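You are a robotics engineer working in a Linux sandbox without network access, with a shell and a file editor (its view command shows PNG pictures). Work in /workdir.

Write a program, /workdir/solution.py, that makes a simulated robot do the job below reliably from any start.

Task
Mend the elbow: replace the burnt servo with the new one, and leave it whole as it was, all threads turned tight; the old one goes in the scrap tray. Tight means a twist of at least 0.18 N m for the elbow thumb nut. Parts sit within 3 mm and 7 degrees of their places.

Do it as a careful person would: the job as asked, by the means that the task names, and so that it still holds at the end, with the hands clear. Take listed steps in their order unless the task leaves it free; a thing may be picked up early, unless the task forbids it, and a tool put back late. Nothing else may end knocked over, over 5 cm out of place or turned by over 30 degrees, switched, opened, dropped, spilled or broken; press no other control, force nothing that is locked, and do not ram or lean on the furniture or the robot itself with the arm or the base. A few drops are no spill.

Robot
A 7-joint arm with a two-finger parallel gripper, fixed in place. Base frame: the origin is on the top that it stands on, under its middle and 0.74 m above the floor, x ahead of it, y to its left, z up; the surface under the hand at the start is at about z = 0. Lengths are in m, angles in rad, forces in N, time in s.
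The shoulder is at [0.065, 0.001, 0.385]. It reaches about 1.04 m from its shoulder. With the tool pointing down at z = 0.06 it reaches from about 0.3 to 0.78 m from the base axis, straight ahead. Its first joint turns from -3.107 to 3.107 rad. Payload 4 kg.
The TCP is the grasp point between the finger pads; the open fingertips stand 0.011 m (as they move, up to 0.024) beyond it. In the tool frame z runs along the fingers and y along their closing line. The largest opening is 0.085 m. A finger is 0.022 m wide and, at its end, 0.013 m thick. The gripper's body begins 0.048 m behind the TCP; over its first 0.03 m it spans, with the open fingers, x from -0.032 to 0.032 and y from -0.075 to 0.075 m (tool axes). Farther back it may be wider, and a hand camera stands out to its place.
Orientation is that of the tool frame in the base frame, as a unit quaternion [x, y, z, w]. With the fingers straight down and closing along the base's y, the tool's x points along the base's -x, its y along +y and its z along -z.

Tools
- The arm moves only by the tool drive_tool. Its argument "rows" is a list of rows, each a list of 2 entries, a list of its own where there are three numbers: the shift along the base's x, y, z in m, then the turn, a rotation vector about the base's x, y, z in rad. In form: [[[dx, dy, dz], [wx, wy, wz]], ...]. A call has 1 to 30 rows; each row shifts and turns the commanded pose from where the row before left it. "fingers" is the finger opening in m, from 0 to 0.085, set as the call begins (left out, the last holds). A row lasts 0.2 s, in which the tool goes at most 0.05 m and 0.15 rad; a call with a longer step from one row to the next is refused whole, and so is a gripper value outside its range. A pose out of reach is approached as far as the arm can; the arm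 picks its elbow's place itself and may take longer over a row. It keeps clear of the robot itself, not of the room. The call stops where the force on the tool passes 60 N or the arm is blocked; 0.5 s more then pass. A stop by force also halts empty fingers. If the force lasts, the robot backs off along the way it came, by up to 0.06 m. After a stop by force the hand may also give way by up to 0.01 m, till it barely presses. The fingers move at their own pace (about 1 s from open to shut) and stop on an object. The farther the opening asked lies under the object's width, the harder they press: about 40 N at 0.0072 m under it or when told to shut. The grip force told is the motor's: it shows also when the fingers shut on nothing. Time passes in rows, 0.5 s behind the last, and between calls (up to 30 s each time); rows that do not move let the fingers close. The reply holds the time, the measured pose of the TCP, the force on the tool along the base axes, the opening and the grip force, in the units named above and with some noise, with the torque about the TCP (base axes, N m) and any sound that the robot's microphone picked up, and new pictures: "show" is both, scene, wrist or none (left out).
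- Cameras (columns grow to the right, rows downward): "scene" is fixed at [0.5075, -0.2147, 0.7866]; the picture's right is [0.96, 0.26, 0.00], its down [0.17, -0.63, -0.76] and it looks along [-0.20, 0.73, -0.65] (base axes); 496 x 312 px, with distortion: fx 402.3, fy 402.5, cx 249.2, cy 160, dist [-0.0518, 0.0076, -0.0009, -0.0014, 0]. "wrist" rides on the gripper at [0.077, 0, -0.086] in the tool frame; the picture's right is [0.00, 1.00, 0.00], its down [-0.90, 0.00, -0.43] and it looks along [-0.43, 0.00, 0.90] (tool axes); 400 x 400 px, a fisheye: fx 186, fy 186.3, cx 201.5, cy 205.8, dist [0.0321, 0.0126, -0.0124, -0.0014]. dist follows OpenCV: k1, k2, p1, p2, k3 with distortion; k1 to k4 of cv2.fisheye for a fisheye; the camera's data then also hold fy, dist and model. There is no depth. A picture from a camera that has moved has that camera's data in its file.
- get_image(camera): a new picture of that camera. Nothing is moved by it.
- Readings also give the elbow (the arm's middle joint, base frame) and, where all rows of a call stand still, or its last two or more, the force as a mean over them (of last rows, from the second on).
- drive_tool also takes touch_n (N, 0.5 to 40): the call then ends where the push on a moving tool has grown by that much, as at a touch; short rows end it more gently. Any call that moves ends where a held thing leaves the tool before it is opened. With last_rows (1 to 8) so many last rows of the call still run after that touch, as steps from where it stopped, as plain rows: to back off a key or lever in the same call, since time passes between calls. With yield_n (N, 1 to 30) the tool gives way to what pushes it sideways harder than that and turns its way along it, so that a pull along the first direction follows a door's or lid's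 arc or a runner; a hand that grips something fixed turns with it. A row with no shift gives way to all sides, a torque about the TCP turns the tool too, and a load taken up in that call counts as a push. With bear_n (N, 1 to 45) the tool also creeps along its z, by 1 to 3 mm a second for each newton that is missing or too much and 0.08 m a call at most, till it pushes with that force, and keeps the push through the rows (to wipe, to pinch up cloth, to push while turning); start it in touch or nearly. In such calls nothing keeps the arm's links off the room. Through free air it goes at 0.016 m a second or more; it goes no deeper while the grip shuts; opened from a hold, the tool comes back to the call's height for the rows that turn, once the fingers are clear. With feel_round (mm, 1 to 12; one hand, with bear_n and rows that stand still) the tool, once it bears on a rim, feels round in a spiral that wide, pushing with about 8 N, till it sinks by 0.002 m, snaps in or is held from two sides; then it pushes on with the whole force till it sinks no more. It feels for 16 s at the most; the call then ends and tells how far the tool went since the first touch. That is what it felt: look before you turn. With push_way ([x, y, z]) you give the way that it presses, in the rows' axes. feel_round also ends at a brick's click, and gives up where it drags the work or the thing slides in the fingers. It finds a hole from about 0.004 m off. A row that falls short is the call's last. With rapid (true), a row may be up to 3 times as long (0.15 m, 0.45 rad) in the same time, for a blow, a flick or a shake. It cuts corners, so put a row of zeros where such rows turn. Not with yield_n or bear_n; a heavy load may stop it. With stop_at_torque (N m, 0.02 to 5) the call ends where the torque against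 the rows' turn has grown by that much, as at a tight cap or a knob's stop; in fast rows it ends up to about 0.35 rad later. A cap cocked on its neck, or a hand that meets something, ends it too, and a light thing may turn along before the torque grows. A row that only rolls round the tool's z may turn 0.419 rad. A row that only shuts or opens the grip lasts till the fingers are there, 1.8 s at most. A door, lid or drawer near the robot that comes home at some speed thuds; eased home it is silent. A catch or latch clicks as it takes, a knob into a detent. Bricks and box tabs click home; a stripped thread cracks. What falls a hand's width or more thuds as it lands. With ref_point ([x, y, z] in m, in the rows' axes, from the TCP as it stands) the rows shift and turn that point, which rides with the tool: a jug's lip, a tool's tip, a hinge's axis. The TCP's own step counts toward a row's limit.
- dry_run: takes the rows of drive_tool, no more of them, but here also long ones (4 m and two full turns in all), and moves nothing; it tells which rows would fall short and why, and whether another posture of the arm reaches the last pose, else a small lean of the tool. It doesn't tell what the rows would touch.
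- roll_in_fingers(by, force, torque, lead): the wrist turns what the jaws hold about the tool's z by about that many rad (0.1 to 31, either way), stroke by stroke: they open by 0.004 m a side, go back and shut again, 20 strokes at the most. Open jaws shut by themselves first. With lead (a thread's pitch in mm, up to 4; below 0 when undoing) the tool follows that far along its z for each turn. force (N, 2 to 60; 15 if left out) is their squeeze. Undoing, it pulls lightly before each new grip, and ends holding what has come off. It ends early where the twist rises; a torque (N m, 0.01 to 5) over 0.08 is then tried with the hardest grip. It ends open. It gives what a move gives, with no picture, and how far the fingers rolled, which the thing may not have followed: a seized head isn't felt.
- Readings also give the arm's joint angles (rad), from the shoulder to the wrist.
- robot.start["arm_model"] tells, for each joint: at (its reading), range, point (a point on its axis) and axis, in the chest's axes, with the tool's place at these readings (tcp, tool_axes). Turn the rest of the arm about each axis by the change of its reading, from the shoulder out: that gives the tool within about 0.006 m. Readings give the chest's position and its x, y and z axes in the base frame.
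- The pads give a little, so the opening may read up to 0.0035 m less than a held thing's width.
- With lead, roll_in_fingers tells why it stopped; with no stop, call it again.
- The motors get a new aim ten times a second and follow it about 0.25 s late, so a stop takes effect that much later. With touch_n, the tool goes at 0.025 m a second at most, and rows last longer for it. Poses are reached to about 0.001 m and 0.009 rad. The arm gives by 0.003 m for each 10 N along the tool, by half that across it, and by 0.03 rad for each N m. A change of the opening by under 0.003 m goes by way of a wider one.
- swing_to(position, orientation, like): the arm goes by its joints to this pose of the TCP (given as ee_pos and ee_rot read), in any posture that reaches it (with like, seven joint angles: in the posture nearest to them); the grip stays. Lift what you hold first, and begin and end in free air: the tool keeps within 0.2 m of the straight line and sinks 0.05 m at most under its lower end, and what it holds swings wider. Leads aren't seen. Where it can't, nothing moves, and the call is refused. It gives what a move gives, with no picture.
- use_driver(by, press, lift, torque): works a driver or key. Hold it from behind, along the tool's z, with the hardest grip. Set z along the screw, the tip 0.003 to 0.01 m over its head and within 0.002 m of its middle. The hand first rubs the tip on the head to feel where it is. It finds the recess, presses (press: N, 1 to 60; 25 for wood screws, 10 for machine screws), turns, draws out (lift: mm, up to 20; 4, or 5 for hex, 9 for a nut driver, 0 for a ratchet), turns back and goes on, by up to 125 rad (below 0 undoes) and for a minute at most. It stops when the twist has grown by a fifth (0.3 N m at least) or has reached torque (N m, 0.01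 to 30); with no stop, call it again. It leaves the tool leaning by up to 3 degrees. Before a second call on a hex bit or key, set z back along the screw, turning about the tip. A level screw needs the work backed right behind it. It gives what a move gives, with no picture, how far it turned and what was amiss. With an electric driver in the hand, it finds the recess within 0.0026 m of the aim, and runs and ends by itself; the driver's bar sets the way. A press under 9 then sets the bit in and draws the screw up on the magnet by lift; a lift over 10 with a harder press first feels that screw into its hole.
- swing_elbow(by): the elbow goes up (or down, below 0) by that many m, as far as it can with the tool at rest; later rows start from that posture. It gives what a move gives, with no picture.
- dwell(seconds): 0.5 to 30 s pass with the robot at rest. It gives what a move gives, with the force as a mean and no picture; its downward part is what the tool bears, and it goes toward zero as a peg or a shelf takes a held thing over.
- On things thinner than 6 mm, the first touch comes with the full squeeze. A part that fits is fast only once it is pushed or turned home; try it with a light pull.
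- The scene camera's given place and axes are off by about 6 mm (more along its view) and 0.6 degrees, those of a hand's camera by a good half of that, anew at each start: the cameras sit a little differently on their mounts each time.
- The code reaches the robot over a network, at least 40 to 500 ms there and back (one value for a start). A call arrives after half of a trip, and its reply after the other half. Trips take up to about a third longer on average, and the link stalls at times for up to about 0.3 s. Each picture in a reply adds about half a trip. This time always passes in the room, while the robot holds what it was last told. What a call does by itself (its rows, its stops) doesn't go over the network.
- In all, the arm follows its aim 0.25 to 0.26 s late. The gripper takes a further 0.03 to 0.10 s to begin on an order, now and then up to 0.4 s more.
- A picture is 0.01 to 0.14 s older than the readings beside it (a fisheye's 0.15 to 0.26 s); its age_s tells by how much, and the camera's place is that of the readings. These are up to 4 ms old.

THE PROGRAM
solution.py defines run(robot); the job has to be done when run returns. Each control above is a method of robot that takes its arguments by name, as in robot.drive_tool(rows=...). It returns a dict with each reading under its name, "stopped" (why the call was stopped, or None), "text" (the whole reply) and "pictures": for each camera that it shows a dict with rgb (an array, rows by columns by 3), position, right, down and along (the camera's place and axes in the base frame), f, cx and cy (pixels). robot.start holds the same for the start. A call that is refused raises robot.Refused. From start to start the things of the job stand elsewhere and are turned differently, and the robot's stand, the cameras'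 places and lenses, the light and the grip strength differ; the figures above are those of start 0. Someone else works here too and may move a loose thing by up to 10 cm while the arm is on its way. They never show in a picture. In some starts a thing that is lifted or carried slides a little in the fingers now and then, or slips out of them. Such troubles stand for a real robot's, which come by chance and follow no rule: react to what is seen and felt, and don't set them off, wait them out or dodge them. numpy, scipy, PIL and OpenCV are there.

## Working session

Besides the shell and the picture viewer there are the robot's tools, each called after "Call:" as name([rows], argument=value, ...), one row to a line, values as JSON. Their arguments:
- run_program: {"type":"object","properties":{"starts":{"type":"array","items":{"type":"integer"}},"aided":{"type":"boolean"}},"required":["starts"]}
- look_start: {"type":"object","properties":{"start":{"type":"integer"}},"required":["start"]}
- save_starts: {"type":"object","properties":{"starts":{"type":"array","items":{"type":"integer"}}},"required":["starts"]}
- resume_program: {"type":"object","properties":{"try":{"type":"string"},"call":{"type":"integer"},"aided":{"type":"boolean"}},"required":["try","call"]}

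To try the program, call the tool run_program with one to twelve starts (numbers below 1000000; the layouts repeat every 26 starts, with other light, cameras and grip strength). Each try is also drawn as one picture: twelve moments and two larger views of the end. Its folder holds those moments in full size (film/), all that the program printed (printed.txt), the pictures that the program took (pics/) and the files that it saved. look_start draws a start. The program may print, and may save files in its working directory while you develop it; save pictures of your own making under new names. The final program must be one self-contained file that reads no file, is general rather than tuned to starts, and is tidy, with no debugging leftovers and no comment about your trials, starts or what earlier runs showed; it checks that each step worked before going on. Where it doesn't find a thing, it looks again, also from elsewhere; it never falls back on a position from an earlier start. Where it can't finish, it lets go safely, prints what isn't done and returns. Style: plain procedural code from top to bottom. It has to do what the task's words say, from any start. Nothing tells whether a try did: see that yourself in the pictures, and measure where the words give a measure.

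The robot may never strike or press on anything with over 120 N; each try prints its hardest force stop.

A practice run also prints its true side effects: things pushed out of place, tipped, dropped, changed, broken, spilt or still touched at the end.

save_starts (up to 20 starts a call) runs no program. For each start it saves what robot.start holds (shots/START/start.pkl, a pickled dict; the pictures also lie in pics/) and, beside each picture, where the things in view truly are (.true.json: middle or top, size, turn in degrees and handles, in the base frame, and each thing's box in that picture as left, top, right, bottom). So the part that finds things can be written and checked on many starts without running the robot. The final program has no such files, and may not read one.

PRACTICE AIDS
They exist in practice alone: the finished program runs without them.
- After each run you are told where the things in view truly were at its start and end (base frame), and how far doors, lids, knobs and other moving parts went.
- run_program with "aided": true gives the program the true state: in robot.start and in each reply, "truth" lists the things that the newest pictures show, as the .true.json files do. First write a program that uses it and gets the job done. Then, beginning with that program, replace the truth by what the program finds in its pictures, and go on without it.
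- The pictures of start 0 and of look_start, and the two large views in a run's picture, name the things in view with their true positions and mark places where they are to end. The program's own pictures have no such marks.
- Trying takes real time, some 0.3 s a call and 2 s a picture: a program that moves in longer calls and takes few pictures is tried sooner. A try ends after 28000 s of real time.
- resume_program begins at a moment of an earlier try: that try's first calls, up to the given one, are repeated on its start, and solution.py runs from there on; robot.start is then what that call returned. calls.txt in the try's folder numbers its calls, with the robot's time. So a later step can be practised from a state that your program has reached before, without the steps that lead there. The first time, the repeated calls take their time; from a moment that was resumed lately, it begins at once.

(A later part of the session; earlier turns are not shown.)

```bash
cd /workdir && awk '/> put_on horn/,/> put_on forearm/' runs/014_start6/log.txt | awk '/> insert/,/< insert/' | cut -c1-420
```

```text
  > insert horn
    #176 t703 drive 3  (-57.5 137.8 144.1 y-178.6 t0.3) F [0.1, 0.5, 0.1] w27.7 q7 0.07 el 0.74  
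    #177 t705 drive 4  (3.0 -2.8 144.1 y179.2 t0.5) F [0.5, -0.6, -0.2] w27.7 q7 0.33 el 0.72  
    #178 t707 drive 3 {'touch_n': 4} (2.2 -0.8 103.4 y179.2 t0.6) F [-0.4, -0.2, 0.0] w27.7 q7 0.33 el 0.69  
    #179 t708 drive 1 {'show': 'wrist'} (2.4 -0.8 103.7 y179.2 t0.6) F [0.5, 0.7, 0.4] w27.7 q7 0.33 el 0.69  
    < watch True grip [-1.3 -0.4 25.7] [ 0.5 -0.2] (1.3 -0.3 78.0 y0.2 t0.1) TRUE (1.4 -0.4 77.9 y-0.1 t0.1) tilt 0 shares [0.8] 0.78
    #180 t710 drive 3 {'touch_n': 4} (1.0 -1.1 94.5 y179.2 t0.6) F [-0.2, -0.4, -1.0] w27.7 q7 0.33 el 0.68  
    #181 t711 drive 1 {'touch_n': 4} (0.9 -1.1 94.3 y178.8 t0.6) F [0.7, 0.4, 0.7] w27.7 q7 0.32 el 0.68  
    #182 t711 drive 1 {'touch_n': 4} (1.0 -1.1 94.4 y178.8 t0.6) F [-0.5, 0.7, 0.4] w27.7 q7 0.32 el 0.68  
    #183 t713 drive 14 {'touch_n': 4} (0.1 -0.1 93.5 y178.8 t0.6) F [-0.2, 1.0, -0.1] w27.7 q7 0.32 el 0.69 STOP stopped in row 5: the force on the tool changed by as much as was aske 
    #184 t726 drive 3 {'bear_n': 8, 'feel_round': 3, 'push_way': [0, 0, -1]} (-14.3 0.6 86.7 y-177.9 t1.4) F [-1.0, 0.8, 0.9] w27.7 q7 0.37 el 0.69 STOP stopped in row 3: it sank and bears again, or is held from two sides;  mean force: [-1.0, 0.61, 7.39] | the tool went since the first touch: [-0.0147, 0.0008, -0.0067]
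    #185 t728 drive 7 {'touch_n': 4} (-13.9 0.4 86.7 y-177.9 t1.4) F [-0.1, -0.6, 0.2] w27.7 q7 0.37 el 0.69 STOP stopped in row 3: the force on the tool changed by as much as was aske 
    #186 t730 drive 6 {'touch_n': 15} (-13.6 0.2 104.1 y-177.9 t1.5) F [0.1, 0.7, -1.2] w27.7 q7 0.38 el 0.70  
    #187 t730 drive 1 {'show': 'wrist'} (-13.8 0.2 103.9 y-177.9 t1.5) F [0.2, 0.1, -0.2] w27.7 q7 0.38 el 0.70  
    < watch True grip [-1.4 -0.7 23.2] [ 0.4 -0.3] (-14.7 1.0 80.8 y2.9 t1.0) TRUE (-15.6 0.6 78.0 y2.9 t0.1) tilt 21 shares [0.52] 0.6
    #188 t733 drive 5 {'touch_n': 4} (-1.2 -0.9 93.7 y179.4 t0.4) F [-0.8, 0.8, -0.1] w27.7 q7 0.33 el 0.69 STOP stopped in row 5: the force on the tool changed by as much as was aske 
  < insert False (-2.4 -0.2 70.6 y0.2 t0.1)
  > insert horn
    #209 t764 drive 3  (-59.3 140.7 143.0 y-179.1 t0.3) F [-0.4, 0.1, 0.1] w28.4 q7 0.04 el 0.74  
    #210 t766 drive 4  (-1.6 -0.2 144.5 y-179.1 t0.3) F [-0.1, 0.6, -0.8] w28.4 q7 0.33 el 0.72  
    #211 t768 drive 2 {'touch_n': 4} (-1.3 -0.4 103.7 y-178.9 t0.4) F [0.4, -0.7, 0.5] w28.4 q7 0.33 el 0.69  
    #212 t769 drive 1 {'show': 'wrist'} (-0.9 -0.4 104.3 y-178.9 t0.4) F [-0.8, -0.1, 0.0] w28.4 q7 0.33 el 0.69  
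    < watch True grip [ 0.  -0.6 26. ] [ 0.2 -0.3] (-0.8 0.1 78.4 y0.7 t0.5) TRUE (-0.6 -0.4 78.9 y0.9 t0.1) tilt 0 shares [0.74] 0.78
    #213 t771 drive 3 {'touch_n': 4} (0.5 -1.2 94.1 y-179.9 t0.5) F [0.0, -0.4, -0.3] w28.4 q7 0.33 el 0.69  
    #214 t772 drive 1 {'touch_n': 4} (0.0 -0.3 95.0 y-179.9 t0.5) F [1.0, -0.6, 0.6] w28.4 q7 0.33 el 0.69  
    #215 t773 drive 1 {'touch_n': 4} (0.3 -0.5 94.9 y-179.3 t0.2) F [-0.3, 0.2, -0.7] w28.4 q7 0.33 el 0.69  
    #216 t774 drive 14 {'touch_n': 4} (0.4 -0.4 93.3 y-179.3 t0.2) F [0.0, 0.4, 0.2] w28.4 q7 0.33 el 0.68 STOP stopped in row 3: the force on the tool changed by as much as was aske 
    #217 t782 drive 3 {'bear_n': 8, 'feel_round': 3, 'push_way': [0, 0, -1]} (5.7 -0.1 91.7 y-179.9 t0.6) F [0.7, 0.3, 0.6] w28.4 q7 0.32 el 0.68 STOP stopped in row 3: it sank and bears again, or is held from two sides;  mean force: [0.03, 0.45, 7.37] | the tool went since the first touch: [0.0053, 0.0003, -0.0017]
    #218 t783 drive 11 {'touch_n': 4} (5.7 -0.3 91.7 y-179.9 t0.6) F [-0.3, 0.8, -0.1] w28.4 q7 0.32 el 0.68 STOP stopped in row 4: the force on the tool changed by as much as was aske 
    #219 t785 drive 5 {'touch_n': 15} (5.8 -0.6 103.0 y-179.9 t0.6) F [-0.3, -0.1, -0.5] w28.4 q7 0.32 el 0.69  
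    #220 t786 drive 1 {'show': 'wrist'} (5.8 -0.5 102.9 y-179.9 t0.6) F [0.1, -0.6, -1.0] w28.4 q7 0.32 el 0.69  
    < watch True grip [ 0.  -0.3 26. ] [ 0.3 -0.4] (6.0 -0.1 76.9 y0.3 t0.3) TRUE (6.4 -0.4 76.9 y-0.1 t0.1) tilt 1 shares [0.73] 0.78
    #221 t788 drive 3 {'touch_n': 4} (-1.0 -0.6 95.1 y-179.9 t0.4) F [-0.1, 0.2, -0.7] w28.4 q7 0.33 el 0.68  
    #222 t788 drive 1 {'touch_n': 4} (0.8 -0.3 94.4 y179.6 t0.6) F [-0.5, 1.0, 0.3] w28.4 q7 0.32 el 0.69  
    #223 t789 drive 1 {'touch_n': 4} (-0.1 -1.1 95.3 y179.6 t0.6) F [-1.0, 0.3, 0.3] w28.4 q7 0.32 el 0.69  
    #224 t791 drive 14 {'touch_n': 4} (-1.1 -0.0 93.6 y179.9 t0.3) F [-1.0, 0.7, 0.5] w28.4 q7 0.32 el 0.68 STOP stopped in row 6: the force on the tool changed by as much as was aske 
    #225 t801 drive 3 {'bear_n': 8, 'feel_round': 3, 'push_way': [0, 0, -1]} (8.9 6.7 91.7 y-178.4 t0.6) F [-0.8, 1.0, 5.7] w28.4 q7 0.33 el 0.68  mean force: [-0.09, -0.19, 7.53] | the tool went since the first touch: [0.0096, 0.0069, -0.0017]
    #226 t803 drive 11 {'touch_n': 4} (8.6 6.5 91.7 y-178.4 t0.6) F [0.9, -0.6, 0.3] w28.4 q7 0.33 el 0.68 STOP stopped in row 4: the force on the tool changed by as much as was aske 
    #227 t804 drive 5 {'touch_n': 15} (7.3 6.9 103.5 y-178.4 t0.7) F [0.3, 0.0, -0.2] w28.4 q7 0.33 el 0.69  
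  < insert False (7.4 7.5 77.6 y1.8 t0.3)
  > insert horn
    #248 t836 drive 3  (-62.1 130.5 145.8 y179.7 t0.3) F [0.3, 0.2, -0.8] w28.1 q7 0.04 el 0.75  
    #249 t837 drive 4  (-0.3 -3.1 145.0 y-178.9 t0.2) F [0.0, -0.2, -0.6] w28.1 q7 0.34 el 0.72  
    #250 t839 drive 2 {'touch_n': 4} (-0.7 -2.7 104.4 y-178.9 t0.2) F [-0.5, 0.2, -0.1] w28.1 q7 0.33 el 0.69  
    #251 t840 drive 1 {'show': 'wrist'} (-0.3 -2.8 104.9 y-178.9 t0.3) F [0.3, 0.0, 0.0] w28.1 q7 0.33 el 0.69  
    < watch True grip [ 0.1 -0.7 25.9] [ 0.  -0.1] (-0.3 -2.2 79.1 y-0.0 t0.4) TRUE (0.4 -2.4 78.9 y0.9 t0.1) tilt 0 shares [0.8] 0.81
    #252 t842 drive 3 {'touch_n': 4} (-0.6 0.5 93.6 y-178.8 t0.3) F [-0.7, -0.5, -0.3] w28.1 q7 0.34 el 0.68  
    #253 t842 drive 1 {'touch_n': 4} (0.8 -0.5 94.9 y-178.9 t0.5) F [0.0, -0.2, 0.0] w28.1 q7 0.33 el 0.68  
    #254 t843 drive 1 {'touch_n': 4} (-0.6 -1.1 94.7 y-178.9 t0.3) F [-0.1, -0.3, -0.2] w28.1 q7 0.34 el 0.69  
    #255 t844 drive 14 {'touch_n': 4} (-0.3 -1.1 93.8 y-178.9 t0.3) F [-0.3, 0.0, 0.7] w28.1 q7 0.34 el 0.68 STOP stopped in row 3: the force on the tool changed by as much as was aske 
    #256 t862 drive 3 {'bear_n': 8, 'feel_round': 3, 'push_way': [0, 0, -1]} (1.3 -8.0 91.6 y-174.0 t0.8) F [8.2, -4.5, 5.6] w28.1 q7 0.39 el 0.68  mean force: [-0.01, -1.04, 7.54] | the tool went since the first touch: [0.0016, -0.0066, -0.0016]
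    #257 t863 drive 11 {'touch_n': 4} (1.2 -8.2 91.7 y-174.0 t0.7) F [0.6, -0.3, 0.9] w28.1 q7 0.39 el 0.68 STOP stopped in row 4: the force on the tool changed by as much as was aske 
    #258 t865 drive 5 {'touch_n': 15} (1.1 -7.3 102.9 y-174.0 t0.8) F [0.7, -0.8, -0.1] w28.1 q7 0.39 el 0.69  
    #259 t866 drive 1 {'show': 'wrist'} (1.0 -7.3 102.8 y-174.0 t0.8) F [-0.4, -0.4, 0.3] w28.1 q7 0.39 el 0.69  
    < watch True grip [ 0.1 -0.7 25.6] [ 0.  -0.2] (1.4 -6.7 77.3 y4.9 t1.0) TRUE (1.4 -7.4 76.9 y4.9 t0.1) tilt 1 shares [0.81] 0.85
    #260 t867 drive 3 {'touch_n': 4} (0.1 -1.4 95.1 y-178.7 t0.4) F [-0.4, -0.4, 0.2] w28.1 q7 0.34 el 0.69  
    #261 t868 drive 1 {'touch_n': 4} (-0.2 -0.9 94.7 y-179.2 t0.2) F [0.3, 0.5, -0.5] w28.1 q7 0.33 el 0.68  
    #262 t870 drive 14 {'touch_n': 4} (-0.3 -0.4 93.6 y-179.3 t0.5) F [0.0, 0.3, 0.2] w28.1 q7 0.33 el 0.69 STOP stopped in row 5: the force on the tool changed by as much as was aske 
    #263 t881 drive 3 {'bear_n': 8, 'feel_round': 3, 'push_way': [0, 0, -1]} (9.7 -3.2 91.1 y-175.6 t1.3) F [-1.0, 2.3, 6.9] w28.1 q7 0.39 el 0.68  mean force: [0.33, -0.37, 7.52] | the tool went since the first touch: [0.01, -0.0024, -0.0019]
    #264 t884 drive 11 {'touch_n': 4} (13.0 -4.1 82.4 y-175.6 t1.3) F [0.5, -0.1, 0.8] w28.1 q7 0.39 el 0.67 STOP stopped in row 11: the force on the tool changed by as much as was ask 
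  < insert True (13.3 -2.8 56.9 y3.3 t1.1)
  > insert horn
    #282 t911 drive 2  (51.4 -1.0 124.1 y-179.2 t0.1) F [0.5, 0.2, 0.5] w27.5 q7 0.29 el 0.69  
    #283 t912 drive 2  (-0.8 1.2 125.8 y-171.7 t0.2) F [0.5, -1.1, 0.1] w27.5 q7 0.40 el 0.70  
    #284 t913 drive 2 {'touch_n': 4} (-1.1 -0.5 104.6 y-171.7 t0.1) F [-0.1, -0.3, 0.0] w27.5 q7 0.40 el 0.69  
    #285 t914 drive 1 {'show': 'wrist'} (-0.8 -0.6 105.1 y-171.7 t0.1) F [0.6, -0.1, 0.1] w27.5 q7 0.40 el 0.69  
    < watch True grip [-0.4 -0.5 26.5] [0.2 0. ] (-1.3 -0.2 78.6 y0.4 t0.2) TRUE (-0.6 -0.4 78.9 y-0.1 t0.1) tilt 0 shares [0.84] 0.81
    #286 t916 drive 3 {'touch_n': 4} (0.9 -0.4 95.6 y-172.0 t0.3) F [0.0, 0.5, 1.0] w27.5 q7 0.40 el 0.69  
    #287 t916 drive 1 {'touch_n': 4} (0.9 -0.5 95.8 y-172.0 t0.3) F [0.0, 0.5, -0.6] w27.5 q7 0.40 el 0.69  
    #288 t917 drive 1 {'touch_n': 4} (-0.4 -0.5 94.7 y-172.5 t0.4) F [0.3, 0.3, -0.1] w27.5 q7 0.39 el 0.69  
    #289 t920 drive 14 {'touch_n': 4} (0.8 -0.6 90.5 y-172.4 t0.4) F [-0.4, -0.7, 0.1] w27.5 q7 0.39 el 0.68 STOP stopped in row 8: the force on the tool changed by as much as was aske 
    #290 t937 drive 3 {'bear_n': 8, 'feel_round': 3, 'push_way': [0, 0, -1]} (-1.0 -1.0 85.5 y-168.7 t0.6) F [4.8, 1.6, 4.9] w27.5 q7 0.44 el 0.68  mean force: [0.6, 0.94, 7.49] | the tool went since the first touch: [-0.0016, -0.0005, -0.0046]
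    #291 t938 drive 4 {'touch_n': 4} (-0.8 -0.8 85.5 y-168.8 t0.7) F [0.7, 0.1, 0.2] w27.5 q7 0.44 el 0.68 STOP stopped in row 3: the force on the tool changed by as much as was aske 
  < insert True (-1.0 -0.3 59.0 y3.3 t0.5)
```

```bash
cd /workdir && grep -v '#' runs/014_start5/log.txt | grep -v 'confirm.*True' | cut -c1-220 | head -230
```

```text
> survey 
  < calibrate True [0.75] [ 1.5 -1.3 -1.1  0.3 -0.9 -1.3] [ 157.2 -505.6    0. ] -44.6
  < calibrate True [0.77] [ 1.1 -2.7 -0.  -1.9  1.1 -5.7] [ 157.4 -505.8    0.1] -44.3
  < sight_tray True (363.1 57.4 -0.0 y-167.9 t0.1) [0.74]
  < search new servo True (-222.4 48.7 -0.0 y29.5 t0.1) TRUE (-221.6 51.9 -0.4 y27.3 t0.1) tilt 0 shares [0.7, 0.75]
  < free_spot bridge (70.0 -130.0 0.0 y90.0 t0.0)
  < free_spot forearm (130.0 130.0 0.0 y-0.0 t0.0)
  < free_spot horn (-70.0 -120.0 0.0 y-0.0 t0.0)
  < free_spot front nut (-120.0 -130.0 0.0 y-0.0 t0.0)
  < free_spot back nut (210.0 10.0 0.0 y-0.0 t0.0)
> take_off front nut
  > pick_up front nut
  < pick_up True grip [-0.8 -0.8 30.9] [-0.2  0.3] (0.7 -50.4 121.2 y159.1 t0.8)  shares [0.7] 0.69
  > put_down front nut
    < watch True grip [-0.9  0.1 29.6] [-0.1  0.3] (-119.2 -130.5 26.0 y0.4 t0.1) TRUE (-117.8 -130.4 26.4 y-15.7 t0.1) tilt 1 shares [0.81] 0.8
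> take_off back nut
  > pick_up back nut
  < pick_up True grip [ 0.5 -0.5 25.7] [-0. -0.] (0.7 50.0 121.4 y179.3 t1.1)  shares [0.78] 0.66
  > put_down back nut
    < watch True grip [ 0.4  0.1 24.5] [-0.1 -0.1] (209.5 9.1 26.8 y0.2 t0.1) TRUE (209.2 9.7 25.6 y-1.7 t0.1) tilt 1 shares [0.78] 0.79
> take_off bridge
  > pick_up bridge
  < pick_up True grip [ 0.4  0.7 26.3] [-0.5  0.1] (-0.9 -0.8 110.8 y0.7 t0.4)  shares [0.78] 0.62
  > put_down bridge
    < watch True grip [ 0.1  0.2 25.4] [-0.7  0.1] (67.8 -128.3 26.0 y89.9 t0.4) TRUE (67.5 -128.5 24.1 y89.3 t0.1) tilt 0 shares [0.7] 0.83
> take_off forearm
  > pick_up forearm
  < pick_up True grip [-0.2  0.4 25.4] [-0.4 -0.2] (50.1 -0.0 88.2 y0.5 t0.1)  shares [0.88] 0.86
  > put_down forearm
    < watch True grip [-0.3  0.4 25.5] [-0.5 -0.1] (130.4 131.2 24.8 y0.4 t0.1) TRUE (131.4 131.6 24.9 y-0.7 t0.1) tilt 0 shares [0.87] 0.89
> take_off horn
  > pick_up horn
  < pick_up True grip [ 1.8  0.5 24.9] [-0.2 -0.2] (-0.6 -0.9 74.2 y-0.2 t0.1)  shares [0.8] 0.8
  > put_down horn
    < watch True grip [ 1.7  0.6 25.2] [-0.1 -0.2] (-69.9 -118.6 24.8 y-0.1 t0.1) TRUE (-69.6 -118.3 25.0 y-0.7 t0.1) tilt 0 shares [0.79] 0.82
> scrap burnt servo
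  > pick_up burnt servo
  < pick_up True grip [ 0.   0.3 42.7] [-0.6 -0.1] (-12.7 0.4 43.6 y-0.2 t0.2)  shares [0.75] 0.65
  > lay_in_tray burnt servo
    < sight_tray True (364.0 52.9 -0.0 y-167.3 t0.1) [0.51]
    < sight_tray True (363.6 53.0 -0.0 y-167.4 t0.1) [0.57]
    < search burnt servo True (354.3 57.8 4.0 y22.9 t0.1) TRUE (355.5 58.8 4.3 y22.3 t0.1) tilt 0 shares [0.75]
> put_on new servo
  > pick_up new servo
  < pick_up True grip [-0.4  0.5 42.7] [ 0.4 -0. ] (-222.5 51.5 21.5 y28.6 t0.1)  shares [0.78] 0.77
  > insert new servo
    < watch True grip [-0.6  0.7 43.7] [ 0.5 -0. ] (-11.7 0.4 46.9 y0.3 t0.0) TRUE (-10.8 0.5 47.9 y0.3 t0.1) tilt 0 shares [0.77] 0.71
  < insert True (-10.9 0.6 20.8 y0.3 t0.1)
> put_on horn
  > pick_up horn
  < pick_up True grip [-0.7 -0.  25.9] [0.1 0.2] (-69.8 -120.1 14.9 y0.7 t0.2)  shares [0.8] 0.69
  > insert horn
    < watch True grip [-0.6  0.2 27.2] [0.2 0.3] (0.5 -1.0 76.8 y0.5 t0.1) TRUE (1.1 -0.3 76.9 y-1.7 t0.1) tilt 0 shares [0.78] 0.79
    < watch False grip [ 8.1  0.7 19.8] [-2.9  0.3] (1.2 4.8 84.8 y-0.9 t3.0) TRUE (-9.4 6.2 78.9 y-3.7 t0.1) tilt 25 shares [0.29] 0.48
  < insert False (1.2 4.8 84.8 y-0.9 t3.0)
  > put_down horn
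    < free_spot horn (-50.0 -130.0 0.0 y-0.0 t0.0)
    < watch True grip [ 8.1  0.6 20.1] [-2.9  0.3] (-48.9 -127.7 24.3 y-0.2 t0.3) TRUE (-59.1 -127.6 19.0 y-2.7 t0.1) tilt 22 shares [0.38] 0.48
    < confirm horn False (-48.1 -128.3 10.0 y-0.2 t0.3) TRUE (-54.8 -127.7 -0.0 y-2.7 t0.1) tilt 0 shares [0.45, 0.41]
    < search horn True (-55.5 -128.2 -0.0 y-4.0 t0.1) TRUE (-54.8 -127.7 -0.0 y-2.7 t0.1) tilt 0 shares [0.83]
  > pick_up horn
  < pick_up True grip [ 0.1  0.1 25.7] [0.2 0.3] (-55.8 -127.9 14.7 y-0.6 t0.1)  shares [0.78] 0.76
  > insert horn
    < watch True grip [ 0.1  0.3 25.8] [0.3 0.2] (-1.0 -0.2 78.2 y0.2 t0.1) TRUE (-1.0 0.4 77.9 y-1.7 t0.1) tilt 0 shares [0.7] 0.73
    < watch False grip [ 0.   0.2 22.6] [0.2 0.2] (-13.0 -0.1 80.8 y-0.8 t0.4) TRUE (-14.4 -0.1 77.9 y-4.7 t0.1) tilt 22 shares [0.44] 0.55
  < insert False (-13.0 -0.1 80.8 y-0.8 t0.4)
  > put_down horn
    < free_spot horn (-50.0 -130.0 0.0 y-90.0 t0.0)
    < watch True grip [ 0.1  0.1 21.8] [0.2 0.2] (-48.2 -129.1 25.6 y-90.5 t0.1) TRUE (-47.8 -127.8 22.0 y-93.7 t0.1) tilt 21 shares [0.4] 0.5
  > pick_up horn
  < pick_up True grip [ 0.2  0.7 25.7] [ 0.  -0.2] (-50.2 -130.8 15.6 y-93.5 t0.1)  shares [0.81] 0.78
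  > insert horn
    < watch True grip [ 0.1  0.5 24.7] [-0.  -0.2] (0.6 0.5 78.7 y0.7 t0.2) TRUE (-0.3 1.1 77.9 y0.3 t0.1) tilt 0 shares [0.75] 0.79
    < watch True grip [ 0.1  0.4 25. ] [-0.  -0.2] (5.6 -0.1 77.8 y-0.0 t0.6) TRUE (4.7 0.3 76.9 y-0.7 t0.1) tilt 0 shares [0.75] 0.77
  < insert False (0.8 0.4 77.9 y4.4 t0.4)
  > put_down horn
    < free_spot horn (-50.0 -130.0 0.0 y-90.0 t0.0)
    < watch True grip [ 0.1  0.7 25.9] [ 0.  -0.3] (-50.2 -129.8 24.1 y-90.4 t0.1) TRUE (-49.2 -129.2 24.0 y-90.7 t0.1) tilt 0 shares [0.72] 0.75
  > pick_up horn
  < pick_up True grip [ 0.3  0.6 25.9] [ 0.2 -0. ] (-50.8 -130.4 15.4 y-90.9 t0.2)  shares [0.81] 0.75
  > insert horn
    < watch True grip [ 0.3  0.4 24.6] [0.2 0. ] (0.6 -0.5 79.9 y0.5 t0.2) TRUE (-0.3 -0.3 78.9 y0.3 t0.1) tilt 0 shares [0.71] 0.74
    < watch False grip [ 0.1  0.5 21.8] [0.2 0. ] (-12.3 -3.5 80.1 y1.1 t0.1) TRUE (-13.7 -3.7 76.9 y-12.7 t0.1) tilt 21 shares [0.44] 0.45
  < insert False (-12.3 -3.5 80.1 y1.1 t0.1)
  > put_down horn
    < free_spot horn (-50.0 -130.0 0.0 y-90.0 t0.0)
    < watch False grip [ 0.1  0.8 22.5] [0.2 0.1] (-50.8 -127.9 23.5 y-90.2 t0.2) TRUE (-50.6 -126.3 21.0 y-103.7 t0.1) tilt 21 shares [0.37] 0.44
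  > pick_up horn
  < pick_up True grip [ 0.4  1.  26.2] [0.2 0.1] (-51.7 -129.9 14.9 y-100.7 t0.2)  shares [0.86] 0.79
  > insert horn
    < watch True grip [ 0.3  0.5 25.4] [0.2 0.2] (-0.7 1.4 79.3 y0.4 t0.2) TRUE (-1.0 1.8 77.9 y-0.7 t0.1) tilt 0 shares [0.68] 0.72
    < watch True grip [ 0.3 -0.  24.6] [0.1 0.3] (-9.2 -5.0 79.4 y1.4 t1.1) TRUE (-10.2 -4.4 77.9 y1.3 t0.1) tilt 4 shares [0.67] 0.76
  < insert False (-12.2 -3.5 78.2 y-2.7 t0.3)
  > put_down horn
    < free_spot horn (-50.0 -130.0 0.0 y-90.0 t0.0)
    < watch False grip [-7.  -0.  33.9] [-1.   0.4] (-50.1 -121.8 16.0 y-89.5 t0.9) TRUE (-49.9 -127.0 24.0 y-91.7 t0.1) tilt 22 shares [0.33] 0.52
  > pick_up horn
  < pick_up False grip [ 0.  0. 26.] [-0. -0.] (-52.5 -135.2 120.7 y-127.0 t0.2)  shares [0.7] 0.66
  > pick_up horn
  < pick_up True grip [ 0.8  0.5 26.6] [-0.4 -0.1] (-52.6 -135.4 14.8 y-93.4 t0.2)  shares [0.78] 0.78
  > insert horn
    < watch True grip [ 0.7  0.2 25.5] [-0.4 -0.1] (-1.1 1.5 79.6 y0.1 t0.2) TRUE (-1.0 1.8 78.9 y0.3 t0.1) tilt 0 shares [0.78] 0.81
  < insert True (0.7 -0.7 59.9 y-4.6 t0.5)
> put_on forearm
  > pick_up forearm
  < pick_up True grip [ 0.2  0.3 25.9] [0.2 0.3] (130.0 130.4 16.2 y1.1 t0.3)  shares [0.93] 0.92
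  > insert forearm
    < watch True grip [ 0.4  0.4 25.6] [-0.   0.3] (50.2 -0.2 91.6 y0.0 t0.1) TRUE (51.2 0.5 91.0 y-0.7 t0.1) tilt 0 shares [0.88] 0.89
  < insert True (50.6 -0.4 71.2 y0.1 t0.3)
> put_on bridge
  > pick_up bridge
  < pick_up True grip [ 1.2  0.4 25.7] [-0.2  0.1] (68.1 -128.4 28.0 y91.1 t0.1)  shares [0.9] 0.83
  > insert bridge
    < watch True grip [ 1.5  0.7 26.3] [0.  0.3] (-0.4 0.9 114.2 y0.3 t0.5) TRUE (0.4 0.4 114.9 y-0.7 t0.1) tilt 0 shares [0.71] 0.8
  < insert True (0.4 0.0 83.7 y0.4 t0.3)
> put_on front nut
  > pick_up front nut
  < pick_up True grip [-0.5  0.6 27. ] [ 0.2 -0.3] (-119.9 -132.1 16.2 y-0.3 t0.1)  shares [0.9] 0.74
  > insert front nut
    < watch True grip [-0.4  0.6 27.3] [ 0.3 -0.2] (-0.7 -50.6 113.6 y-0.2 t0.3) TRUE (0.5 -51.2 115.5 y-15.7 t0.1) tilt 0 shares [0.74] 0.74
  < insert True (-0.7 -49.8 98.5 y-0.2 t0.2)
> put_on back nut
  > pick_up back nut
  < pick_up True grip [ 1.3  0.3 27.1] [0.1 0.2] (209.9 8.1 16.7 y-0.3 t0.1)  shares [0.9] 0.84
  > insert back nut
    < watch True grip [ 1.3  0.4 27.5] [0.1 0.3] (-1.3 50.3 114.9 y-29.9 t0.4) TRUE (-0.4 49.9 115.4 y-31.7 t0.1) tilt 1 shares [0.77] 0.77
  < insert True (0.6 50.4 99.2 y-29.4 t0.2)
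> stand_back 
```

```bash
cd /workdir && ls runs/011_start6 runs/009_start6 runs/010_start6 | head -60; for r in 009 010 011; do echo == $r; grep -n -i -A12 'horn' runs/${r}_start6/printed.txt | cut -c1-250 | tail -60; done
```

```text
runs/009_start6:
bridge_grip.pkl
bridge_held.pkl
bridge_pre.pkl
bridge_put.pkl
burnt_grip.pkl
burnt_held.pkl
burnt_pre.pkl
burnt_put.pkl
calls.txt
film
film.png
forearm_grip.pkl
forearm_held.pkl
forearm_pre.pkl
forearm_put.pkl
horn_grip.pkl
horn_held.pkl
horn_pre.pkl
horn_put.pkl
nut0_held.pkl
nut0_put.pkl
nut1_held.pkl
nut1_put.pkl
pics
printed.txt
solution.py
v_bridge0.pkl
v_bridge1.pkl
v_bridge2.pkl
v_bridge3.pkl
v_fore0.pkl
v_fore1.pkl
v_fore2.pkl
v_fore3.pkl
v_horn0.pkl
v_horn1.pkl
v_horn2.pkl
v_horn3.pkl
v_pocket0.pkl
v_pocket1.pkl
v_pocket2.pkl
v_pocket3.pkl
v_servo0.pkl
v_servo1.pkl
v_servo2.pkl
v_servo3.pkl
x.pkl

runs/010_start6:
calls.txt
film
film.png
new_held.pkl
new_over.pkl
pics
printed.txt
solution.py

runs/011_start6:
== 009
34:at horn t553 p[ 470.3 -146.6   84.6] e[-0.3  0.  90.1] F[0.0, 0.8, 0.7] T[-0.04, -0.02, 0.01] w43.9 g0  
35:grip horn t555 p[ 470.4 -146.6   84.8] e[-0.2  0.1 90.1] F[0.2, -0.1, 0.7] T[-0.03, 0.02, 0.01] w28.2 g40  mean force: [0.31, 0.14, 0.1]
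36-   lift t557 p[ 469.8 -147.    89.2] e[-0.2  0.1 90.1] F[-0.6, -0.4, 0.2] T[-0.01, -0.02, -0.03] w28.2 g40  
37-   lift t559 p[ 469.7 -147.    92.8] e[-0.2  0.1 90.1] F[0.3, -0.3, -0.2] T[-0.02, -0.01, 0.01] w28.2 g40  
38-   lift t561 p[ 469.8 -147.6   96.5] e[-0.2  0.1 90.1] F[0.5, 0.2, 1.0] T[-0.01, 0.01, 0.03] w28.2 g40  
39:put horn t569 p[ 270.  -267.1   25.9] e[-0.3  0.  90.1] F[0.9, 0.6, -0.3] T[0.03, -0.01, 0.08] w28.2 g40 stopped in row 10: the force on the tool changed by as much  
40-[([0.27, -0.265, 0.01], 0.0, 0)]
41-at burnt t600 p[ 458.5 -146.4   64. ] e[ 0.   0.  89.8] F[-0.1, 0.1, -0.1] T[0.0, 0.01, 0.05] w62.2 g0  
42-grip burnt t602 p[ 458.8 -146.3   64.3] e[ 0.   0.  89.8] F[-0.3, 0.2, 0.3] T[0.0, -0.02, 0.0] w45.3 g39  mean force: [-0.04, -0.18, 0.13]
43-   lift t605 p[ 458.8 -146.5   67.1] e[ 0.   0.  89.8] F[0.0, 0.3, -0.9] T[-0.01, -0.01, -0.02] w45.3 g39  
44-   lift t606 p[ 459.7 -146.5   70.8] e[ 0.   0.  89.8] F[-0.5, 0.4, -0.1] T[0.01, -0.01, -0.02] w45.3 g40  
45-   lift t608 p[ 459.4 -146.4   75.9] e[ 0.   0.  89.8] F[0.0, 0.3, -0.6] T[0.0, 0.01, 0.01] w45.3 g39  
46-put burnt t617 p[758.9 -41.   46. ] e[ 0.   0.  89.8] F[-0.6, -0.1, -0.3] T[0.02, 0.0, -0.02] w45.3 g39 stopped in row 11: the force on the tool changed by as much  
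47-[([0.758, -0.04, 0.026], 0.0, 0)]
== 010
== 011
6:grip horn t691 p[ 270.2 -266.3   27.1] e[-0.2 -0.  89.8] F[0.1, -0.2, 0.8] T[0.01, 0.01, 0.01] w28.0 g40  mean force: [0.11, -0.23, 0.3]
7:fit horn 0.085 t701 p[ 470.5 -146.1   85.8] e[ 0.   0.  89.8] F[0.1, -0.2, 1.0] T[-0.01, 0.03, -0.01] w28.0 g40 stopped in row 15: the force on the tool changed by as much  
8-   play [([472.0, -146.7], [-2.9, 0.3, 1.6]), ([469.2, -145.4], [1.6, -0.5, 0.7]), ([470.2, -145.1], [-0.4, -2.1, 2.7]), ([470.4, -147.7], [-0.3, 1.7, 1.5])]
9:push horn t717 p[ 469.6 -146.9   86.1] e[ 0.   0.  89.8] F[-0.5, 0.2, 0.1] T[-0.01, 0.03, 0.01] w28.0 g40 stopped in row 5: the force on the tool changed by as much a 
10-[([0.47, -0.147, 0.069], -1.0, 0)]
11-grip forearm t731 p[535.5 -14.7  25.9] e[ -0.1  -0.1 179.8] F[-0.2, -0.2, 0.2] T[-0.01, 0.01, 0.03] w25.8 g40  mean force: [0.06, -0.03, 0.16]
12-fit forearm 0.096 t740 p[ 515.1 -144.7   97.1] e[ -0.1  -0.  179.8] F[-0.9, 0.4, 0.4] T[-0.03, -0.09, 0.02] w25.8 g40 stopped in row 16: the force on the tool changed by as much  
13-   play [([516.4, -145.2], [-0.9, 0.0, -0.1]), ([513.4, -145.6], [1.0, 0.6, -0.4]), ([514.4, -144.6], [-1.1, -2.8, 0.0]), ([515.1, -146.8], [0.4, 2.9, -0.6])]
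14-push forearm t756 p[ 515.6 -146.1   96.8] e[ -0.1   0.1 179.8] F[-1.7, 0.5, 7.3] T[0.02, -0.03, -0.01] w25.8 g40  
15-[([0.536, -0.146, 0.083], 0.0, 0)]
16-grip bridge t772 p[370.1  -1.1  26.3] e[-0.  -0.2 90.2] F[-1.0, -0.1, 0.5] T[-0.01, 0.01, -0.03] w26.1 g40  mean force: [-0.12, -0.09, 0.12]
17-fit bridge 0.11 t785 p[ 469.8 -146.2  110.7] e[-0.  -0.2 90.2] F[0.0, -0.9, 0.6] T[-0.03, -0.02, -0.01] w26.1 g39 stopped in row 28: the force on the tool changed by as much  
18-   play [([470.8, -146.7], [-2.6, -0.2, 1.1]), ([469.0, -145.8], [3.1, -1.4, -0.5]), ([469.2, -145.5], [1.4, -1.8, -0.1]), ([469.8, -147.0], [0.1, 3.2, 0.1])]
19-push bridge t802 p[ 469.8 -145.7  110.7] e[-0.1 -0.1 90.2] F[0.0, -0.6, -0.5] T[0.04, 0.02, 0.0] w26.1 g40 stopped in row 5: the force on the tool changed by as much a 
20-[([0.47, -0.145, 0.089], 0.0, 0)]
21-grip nut t816 p[ 389.9 -264.7   26.2] e[   0.1    0.1 -179.8] F[-0.2, -0.1, 0.3] T[0.02, -0.06, 0.04] w27.4 g39  mean force: [-0.03, -0.3, -0.13]
```

```bash
cd /workdir && awk '/> put_on horn/,/> put_on forearm/' runs/014_start5/log.txt | awk '/> insert/,/< insert/' | grep -v "'show'" | cut -c1-330
```

```text
  > insert horn
    #175 t719 drive 3  (-70.8 -119.8 143.9 y-179.8 t0.3) F [0.3, 0.1, -0.4] w27.8 q7 0.78 el 0.67  
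    #176 t720 drive 4  (0.9 0.2 143.3 y179.3 t0.4) F [0.2, -1.0, -1.0] w27.8 q7 0.52 el 0.68  
    #177 t722 drive 3 {'touch_n': 4} (0.8 -0.7 103.5 y179.3 t0.3) F [0.3, 0.2, -0.9] w27.8 q7 0.52 el 0.66  
    < watch True grip [-0.6  0.2 27.2] [0.2 0.3] (0.5 -1.0 76.8 y0.5 t0.1) TRUE (1.1 -0.3 76.9 y-1.7 t0.1) tilt 0 shares [0.78] 0.79
    #179 t725 drive 2 {'touch_n': 4} (0.7 0.3 95.8 y179.0 t0.4) F [-1.1, 0.0, -0.4] w27.8 q7 0.51 el 0.65  
    #180 t726 drive 1 {'touch_n': 4} (1.0 0.1 96.3 y179.0 t0.4) F [0.1, 0.6, 0.2] w27.8 q7 0.51 el 0.65  
    #181 t726 drive 1 {'touch_n': 4} (0.0 0.8 96.5 y178.5 t0.4) F [0.4, -0.9, 0.1] w27.8 q7 0.51 el 0.65  
    #182 t728 drive 14 {'touch_n': 4} (-0.6 0.2 93.6 y178.4 t0.3) F [0.4, -0.5, 1.6] w27.8 q7 0.51 el 0.65 STOP stopped in row 6: the force on the tool changed by as much as was aske 
    #183 t737 drive 3 {'bear_n': 8, 'feel_round': 3, 'push_way': [0, 0, -1]} (-7.9 2.5 92.2 y178.4 t0.7) F [-2.6, -0.1, 8.8] w27.8 q7 0.51 el 0.65  mean force: [-1.33, 1.24, 7.68] | the tool went since the first touch: [-0.0036, 0.0068, -0.0012]
    #184 t739 drive 11 {'touch_n': 4} (-8.9 3.8 88.2 y178.5 t0.4) F [-1.4, 1.4, 2.6] w27.8 q7 0.51 el 0.65 STOP stopped in row 9: the force on the tool changed by as much as was aske 
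    #185 t741 drive 6 {'touch_n': 15} (-6.8 5.7 104.8 y178.6 t0.2) F [-0.7, -0.6, -0.4] w27.8 q7 0.52 el 0.66  
    < watch False grip [ 8.1  0.7 19.8] [-2.9  0.3] (1.2 4.8 84.8 y-0.9 t3.0) TRUE (-9.4 6.2 78.9 y-3.7 t0.1) tilt 25 shares [0.29] 0.48
  < insert False (1.2 4.8 84.8 y-0.9 t3.0)
  > insert horn
    #207 t772 drive 3  (-57.0 -128.2 144.7 y178.4 t0.3) F [-0.5, 0.1, 0.1] w27.9 q7 0.78 el 0.66  
    #208 t773 drive 4  (-1.5 -0.0 144.1 y179.4 t0.3) F [0.7, -0.2, -0.6] w27.9 q7 0.56 el 0.68  
    #209 t775 drive 3 {'touch_n': 4} (-1.4 0.1 103.5 y179.4 t0.3) F [-0.9, 0.8, -0.4] w27.9 q7 0.56 el 0.66  
    < watch True grip [ 0.1  0.3 25.8] [0.3 0.2] (-1.0 -0.2 78.2 y0.2 t0.1) TRUE (-1.0 0.4 77.9 y-1.7 t0.1) tilt 0 shares [0.7] 0.73
    #211 t778 drive 3 {'touch_n': 4} (0.2 0.2 94.5 y179.1 t0.4) F [-0.2, -0.2, -0.4] w27.9 q7 0.55 el 0.66  
    #212 t779 drive 1 {'touch_n': 4} (0.4 0.5 94.3 y179.1 t0.4) F [-0.3, 0.5, -0.9] w27.9 q7 0.55 el 0.66  
    #213 t779 drive 1 {'touch_n': 4} (-0.8 0.3 95.6 y179.1 t0.4) F [0.1, -0.2, -0.4] w27.9 q7 0.56 el 0.66  
    #214 t781 drive 14 {'touch_n': 4} (-0.9 0.3 93.3 y179.1 t0.4) F [0.5, 0.4, 0.6] w27.9 q7 0.56 el 0.65 STOP stopped in row 5: the force on the tool changed by as much as was aske 
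    #215 t790 drive 3 {'bear_n': 8, 'feel_round': 3, 'push_way': [0, 0, -1]} (-11.6 -1.7 90.2 y178.2 t1.2) F [0.0, -1.5, 7.1] w27.9 q7 0.56 el 0.66  mean force: [-0.84, 2.16, 7.37] | the tool went since the first touch: [-0.0091, 0.0058, -0.0029]
    #216 t791 drive 10 {'touch_n': 4} (-13.7 -0.9 86.9 y178.2 t0.6) F [0.6, 0.3, 0.4] w27.9 q7 0.56 el 0.66 STOP stopped in row 7: the force on the tool changed by as much as was aske 
    #217 t793 drive 6 {'touch_n': 15} (-13.3 0.3 103.5 y178.2 t0.7) F [-0.2, 0.9, 0.6] w27.9 q7 0.56 el 0.67  
    < watch False grip [ 0.   0.2 22.6] [0.2 0.2] (-13.0 -0.1 80.8 y-0.8 t0.4) TRUE (-14.4 -0.1 77.9 y-4.7 t0.1) tilt 22 shares [0.44] 0.55
  < insert False (-13.0 -0.1 80.8 y-0.8 t0.4)
  > insert horn
    #239 t826 drive 3  (-48.8 -130.3 144.5 y87.4 t0.1) F [-0.6, 0.2, -0.5] w28.2 q7 -0.49 el 0.64  
    #240 t829 drive 13  (0.5 1.1 143.8 y-179.4 t0.1) F [0.2, -0.5, -0.5] w28.2 q7 0.61 el 0.68  
    #241 t831 drive 3 {'touch_n': 4} (0.3 1.1 102.9 y-178.9 t0.1) F [-0.2, -0.2, 0.1] w28.2 q7 0.61 el 0.66  
    < watch True grip [ 0.1  0.5 24.7] [-0.  -0.2] (0.6 0.5 78.7 y0.7 t0.2) TRUE (-0.3 1.1 77.9 y0.3 t0.1) tilt 0 shares [0.75] 0.79
    #243 t833 drive 3 {'touch_n': 4} (-0.6 0.1 93.9 y-179.9 t0.5) F [0.6, 1.0, 0.5] w28.2 q7 0.61 el 0.65  
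    #244 t834 drive 1 {'touch_n': 4} (-0.4 0.5 93.8 y-179.9 t0.1) F [-0.2, -0.3, -0.5] w28.2 q7 0.60 el 0.65  
    #245 t835 drive 14 {'touch_n': 4} (-0.3 0.5 93.4 y-179.9 t0.1) F [-0.8, 0.3, 0.0] w28.2 q7 0.60 el 0.65 STOP stopped in row 3: the force on the tool changed by as much as was aske 
    #246 t843 drive 3 {'bear_n': 8, 'feel_round': 3, 'push_way': [0, 0, -1]} (5.8 -0.2 92.0 y-179.8 t0.5) F [0.4, -0.5, 0.0] w28.2 q7 0.61 el 0.65 STOP stopped in row 3: it sank and bears again, or is held from two sides;  mean force: [-0.33, 1.39, 7.49] | the tool went since the first touch: [0.0036, -0.0046, -0.0015]
    #247 t845 drive 13 {'touch_n': 4} (5.9 -0.3 92.0 y-179.8 t0.5) F [0.9, 0.0, -0.5] w28.2 q7 0.61 el 0.65 STOP stopped in row 4: the force on the tool changed by as much as was aske 
    #248 t846 drive 4 {'touch_n': 15} (5.3 0.3 102.8 y-179.8 t0.5) F [-0.3, -0.5, -0.1] w28.2 q7 0.61 el 0.66  
    < watch True grip [ 0.1  0.4 25. ] [-0.  -0.2] (5.6 -0.1 77.8 y-0.0 t0.6) TRUE (4.7 0.3 76.9 y-0.7 t0.1) tilt 0 shares [0.75] 0.77
    #250 t848 drive 3 {'touch_n': 4} (-0.0 -0.7 94.3 y-179.8 t0.4) F [0.1, -0.2, -0.1] w28.2 q7 0.61 el 0.65  
    #251 t849 drive 1 {'touch_n': 4} (0.0 1.1 93.6 y-179.9 t0.4) F [-0.2, 1.3, 1.5] w28.2 q7 0.61 el 0.65  
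    #252 t850 drive 1 {'touch_n': 4} (0.1 1.0 93.6 y-179.9 t0.5) F [1.0, 2.6, 1.0] w28.2 q7 0.61 el 0.65  
    #253 t851 drive 14 {'touch_n': 4} (-0.1 -0.9 94.1 y-179.9 t0.4) F [-0.2, -0.1, 1.8] w28.2 q7 0.61 el 0.65 STOP stopped in row 3: the force on the tool changed by as much as was aske 
    #254 t858 drive 3 {'bear_n': 8, 'feel_round': 3, 'push_way': [0, 0, -1]} (0.2 0.9 92.1 y-175.3 t0.2) F [-0.6, 0.2, 0.9] w28.2 q7 0.66 el 0.65 STOP stopped in row 3: it sank and bears again, or is held from two sides;  mean force: [0.72, -0.28, 7.46] | the tool went since the first touch: [0.001, 0.0011, -0.0017]
    #255 t859 drive 13 {'touch_n': 4} (0.4 0.6 92.0 y-175.2 t0.2) F [-0.7, 0.0, 0.0] w28.2 q7 0.67 el 0.65 STOP stopped in row 3: the force on the tool changed by as much as was aske 
    #256 t861 drive 4 {'touch_n': 15} (0.6 0.8 102.8 y-175.3 t0.2) F [0.2, 0.2, -0.5] w28.2 q7 0.66 el 0.66  
  < insert False (0.8 0.4 77.9 y4.4 t0.4)
  > insert horn
    #277 t892 drive 3  (-50.5 -129.7 144.8 y90.1 t0.1) F [0.0, -0.4, -0.7] w28.3 q7 -0.43 el 0.65  
    #278 t895 drive 13  (0.9 1.2 144.3 y-178.6 t0.1) F [0.3, 0.6, 0.6] w28.3 q7 0.64 el 0.68  
    #279 t897 drive 3 {'touch_n': 4} (0.3 -0.0 104.1 y-178.8 t0.1) F [-0.2, 0.2, -1.0] w28.3 q7 0.65 el 0.66  
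    < watch True grip [ 0.3  0.4 24.6] [0.2 0. ] (0.6 -0.5 79.9 y0.5 t0.2) TRUE (-0.3 -0.3 78.9 y0.3 t0.1) tilt 0 shares [0.71] 0.74
    #281 t899 drive 3 {'touch_n': 4} (-1.8 1.0 93.3 y-179.3 t0.5) F [-0.1, 0.2, -0.7] w28.3 q7 0.64 el 0.65  
    #282 t900 drive 1 {'touch_n': 4} (1.2 0.6 93.5 y-179.3 t0.1) F [-0.7, -0.6, -0.5] w28.3 q7 0.64 el 0.65  
    #283 t901 drive 1 {'touch_n': 4} (-0.9 0.6 93.4 y-179.3 t0.1) F [0.8, 0.8, -0.6] w28.3 q7 0.64 el 0.65  
    #284 t902 drive 14 {'touch_n': 4} (-1.1 0.5 93.4 y-179.4 t0.1) F [0.2, 0.9, 1.3] w28.3 q7 0.64 el 0.65 STOP stopped in row 3: the force on the tool changed by as much as was aske 
    #285 t910 drive 3 {'bear_n': 8, 'feel_round': 3, 'push_way': [0, 0, -1]} (-11.0 -5.3 91.4 y-177.8 t0.7) F [-0.7, -0.3, 5.8] w27.7 q7 0.68 el 0.65  mean force: [-0.29, 2.64, 7.44] | the tool went since the first touch: [-0.0112, 0.0032, -0.0019]
    #286 t912 drive 12 {'touch_n': 4} (-12.8 -4.5 86.7 y-177.8 t0.3) F [0.2, 0.5, 1.3] w27.7 q7 0.68 el 0.65 STOP stopped in row 7: the force on the tool changed by as much as was aske 
    #287 t914 drive 6 {'touch_n': 15} (-12.4 -3.3 102.3 y-177.8 t0.3) F [-0.3, 0.3, -0.2] w27.7 q7 0.68 el 0.66  
    < watch False grip [ 0.1  0.5 21.8] [0.2 0. ] (-12.3 -3.5 80.1 y1.1 t0.1) TRUE (-13.7 -3.7 76.9 y-12.7 t0.1) tilt 21 shares [0.44] 0.45
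  < insert False (-12.3 -3.5 80.1 y1.1 t0.1)
  > insert horn
    #309 t945 drive 3  (-51.2 -129.2 145.3 y80.0 t0.1) F [-1.8, -0.3, -0.6] w27.8 q7 -0.55 el 0.64  
    #310 t948 drive 14  (-0.4 2.2 144.6 y-179.4 t0.2) F [1.5, -0.6, -0.3] w27.8 q7 0.65 el 0.68  
    #311 t951 drive 3 {'touch_n': 4} (-1.0 1.8 104.9 y-179.0 t0.2) F [0.1, -0.4, -1.4] w27.8 q7 0.66 el 0.66  
    < watch True grip [ 0.3  0.5 25.4] [0.2 0.2] (-0.7 1.4 79.3 y0.4 t0.2) TRUE (-1.0 1.8 77.9 y-0.7 t0.1) tilt 0 shares [0.68] 0.72
    #313 t953 drive 3 {'touch_n': 4} (0.5 0.7 93.5 y-179.5 t0.2) F [0.5, -0.4, -0.2] w27.8 q7 0.65 el 0.65  
    #314 t954 drive 1 {'touch_n': 4} (-1.1 0.7 94.3 y-179.5 t0.2) F [-1.2, -0.3, -0.1] w27.8 q7 0.66 el 0.66  
    #315 t955 drive 1 {'touch_n': 4} (0.1 0.2 94.6 y-179.5 t0.6) F [-0.5, -0.2, 1.2] w27.8 q7 0.65 el 0.66  
    #316 t956 drive 14 {'touch_n': 4} (0.1 -0.4 93.1 y-179.5 t0.6) F [0.0, 0.0, 0.6] w27.8 q7 0.65 el 0.65 STOP stopped in row 5: the force on the tool changed by as much as was aske 
    #317 t964 drive 3 {'bear_n': 8, 'feel_round': 3, 'push_way': [0, 0, -1]} (-9.4 -4.6 91.6 y-177.7 t1.6) F [0.2, 0.0, 3.1] w27.8 q7 0.68 el 0.66  mean force: [-0.7, 2.17, 7.44] | the tool went since the first touch: [-0.0099, 0.0037, -0.0016]
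    #318 t965 drive 12 {'touch_n': 4} (-9.2 -4.6 91.5 y-177.8 t1.5) F [0.3, 0.3, 0.9] w27.8 q7 0.68 el 0.66 STOP stopped in row 3: the force on the tool changed by as much as was aske 
    #319 t967 drive 4 {'touch_n': 15} (-9.8 -4.3 104.4 y-177.8 t1.5) F [-0.4, 1.0, 0.0] w27.8 q7 0.68 el 0.67  
    < watch True grip [ 0.3 -0.  24.6] [0.1 0.3] (-9.2 -5.0 79.4 y1.4 t1.1) TRUE (-10.2 -4.4 77.9 y1.3 t0.1) tilt 4 shares [0.67] 0.76
    #321 t969 drive 4 {'touch_n': 4} (0.1 -0.2 93.6 y-178.7 t0.2) F [-0.1, 0.4, 0.4] w27.8 q7 0.67 el 0.65  
    #322 t970 drive 1 {'touch_n': 4} (-1.4 0.7 93.3 y-179.5 t0.1) F [0.2, -0.7, -0.1] w27.8 q7 0.65 el 0.65  
    #323 t971 drive 1 {'touch_n': 4} (1.2 0.5 94.0 y-179.0 t0.5) F [-0.2, -0.7, 0.2] w27.8 q7 0.65 el 0.65  
    #324 t972 drive 14 {'touch_n': 4} (0.3 -0.2 93.3 y-179.0 t0.5) F [-0.4, -0.4, 0.4] w27.8 q7 0.65 el 0.65 STOP stopped in row 4: the force on the tool changed by as much as was aske 
    #325 t980 drive 3 {'bear_n': 8, 'feel_round': 3, 'push_way': [0, 0, -1]} (-10.0 -3.9 91.3 y178.2 t0.8) F [0.4, -0.6, 5.8] w27.8 q7 0.64 el 0.66  mean force: [-1.2, 1.87, 7.35] | the tool went since the first touch: [-0.0102, 0.0047, -0.002]
    #326 t982 drive 12 {'touch_n': 4} (-12.3 -3.3 87.7 y178.1 t0.7) F [0.5, 0.7, 0.1] w27.8 q7 0.64 el 0.65 STOP stopped in row 6: the force on the tool changed by as much as was aske 
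    #327 t983 drive 5 {'touch_n': 15} (-12.6 -3.3 102.8 y178.1 t0.7) F [-0.6, -0.5, -0.5] w27.8 q7 0.64 el 0.66  
  < insert False (-12.2 -3.5 78.2 y-2.7 t0.3)
  > insert horn
    #354 t1025 drive 3  (-52.3 -132.9 145.1 y82.3 t0.4) F [-0.9, 0.8, 0.1] w28.0 q7 -0.51 el 0.64  
    #355 t1028 drive 13  (-1.1 1.5 144.3 y175.5 t0.6) F [-0.2, 0.3, -0.4] w28.0 q7 0.59 el 0.68  
    #356 t1030 drive 3 {'touch_n': 4} (-1.6 1.6 104.8 y175.3 t0.6) F [-0.4, 0.2, -0.6] w28.0 q7 0.59 el 0.66  
    < watch True grip [ 0.7  0.2 25.5] [-0.4 -0.1] (-1.1 1.5 79.6 y0.1 t0.2) TRUE (-1.0 1.8 78.9 y0.3 t0.1) tilt 0 shares [0.78] 0.81
    #358 t1033 drive 3 {'touch_n': 4} (-0.6 -0.6 93.6 y175.3 t0.6) F [-0.2, -1.2, -0.2] w28.0 q7 0.59 el 0.65  
    #359 t1033 drive 1 {'touch_n': 4} (0.0 0.4 94.8 y175.3 t0.6) F [0.3, -0.2, -0.7] w27.6 q7 0.59 el 0.65  
    #360 t1034 drive 1 {'touch_n': 4} (-0.9 1.2 94.8 y174.7 t0.1) F [-0.5, -0.1, 0.4] w27.6 q7 0.59 el 0.65  
    #361 t1036 drive 14 {'touch_n': 4} (-0.8 0.8 93.3 y174.7 t0.1) F [-1.1, -0.4, 1.6] w27.6 q7 0.59 el 0.65 STOP stopped in row 5: the force on the tool changed by as much as was aske 
    #362 t1043 drive 3 {'bear_n': 8, 'feel_round': 3, 'push_way': [0, 0, -1]} (-0.1 -0.7 85.4 y170.5 t0.5) F [-0.2, -1.0, 1.2] w27.6 q7 0.55 el 0.65 STOP stopped in row 3: it sank and bears again, or is held from two sides;  mean force: [-1.94, -0.58, 6.95] | the tool went since the first touch: [-0.0002, -0.0005, -0.007]
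    #363 t1044 drive 5 {'touch_n': 4} (0.0 -0.6 85.4 y170.5 t0.5) F [0.2, -0.5, 0.8] w27.6 q7 0.54 el 0.65 STOP stopped in row 4: the force on the tool changed by as much as was aske 
  < insert True (0.7 -0.7 59.9 y-4.6 t0.5)
```

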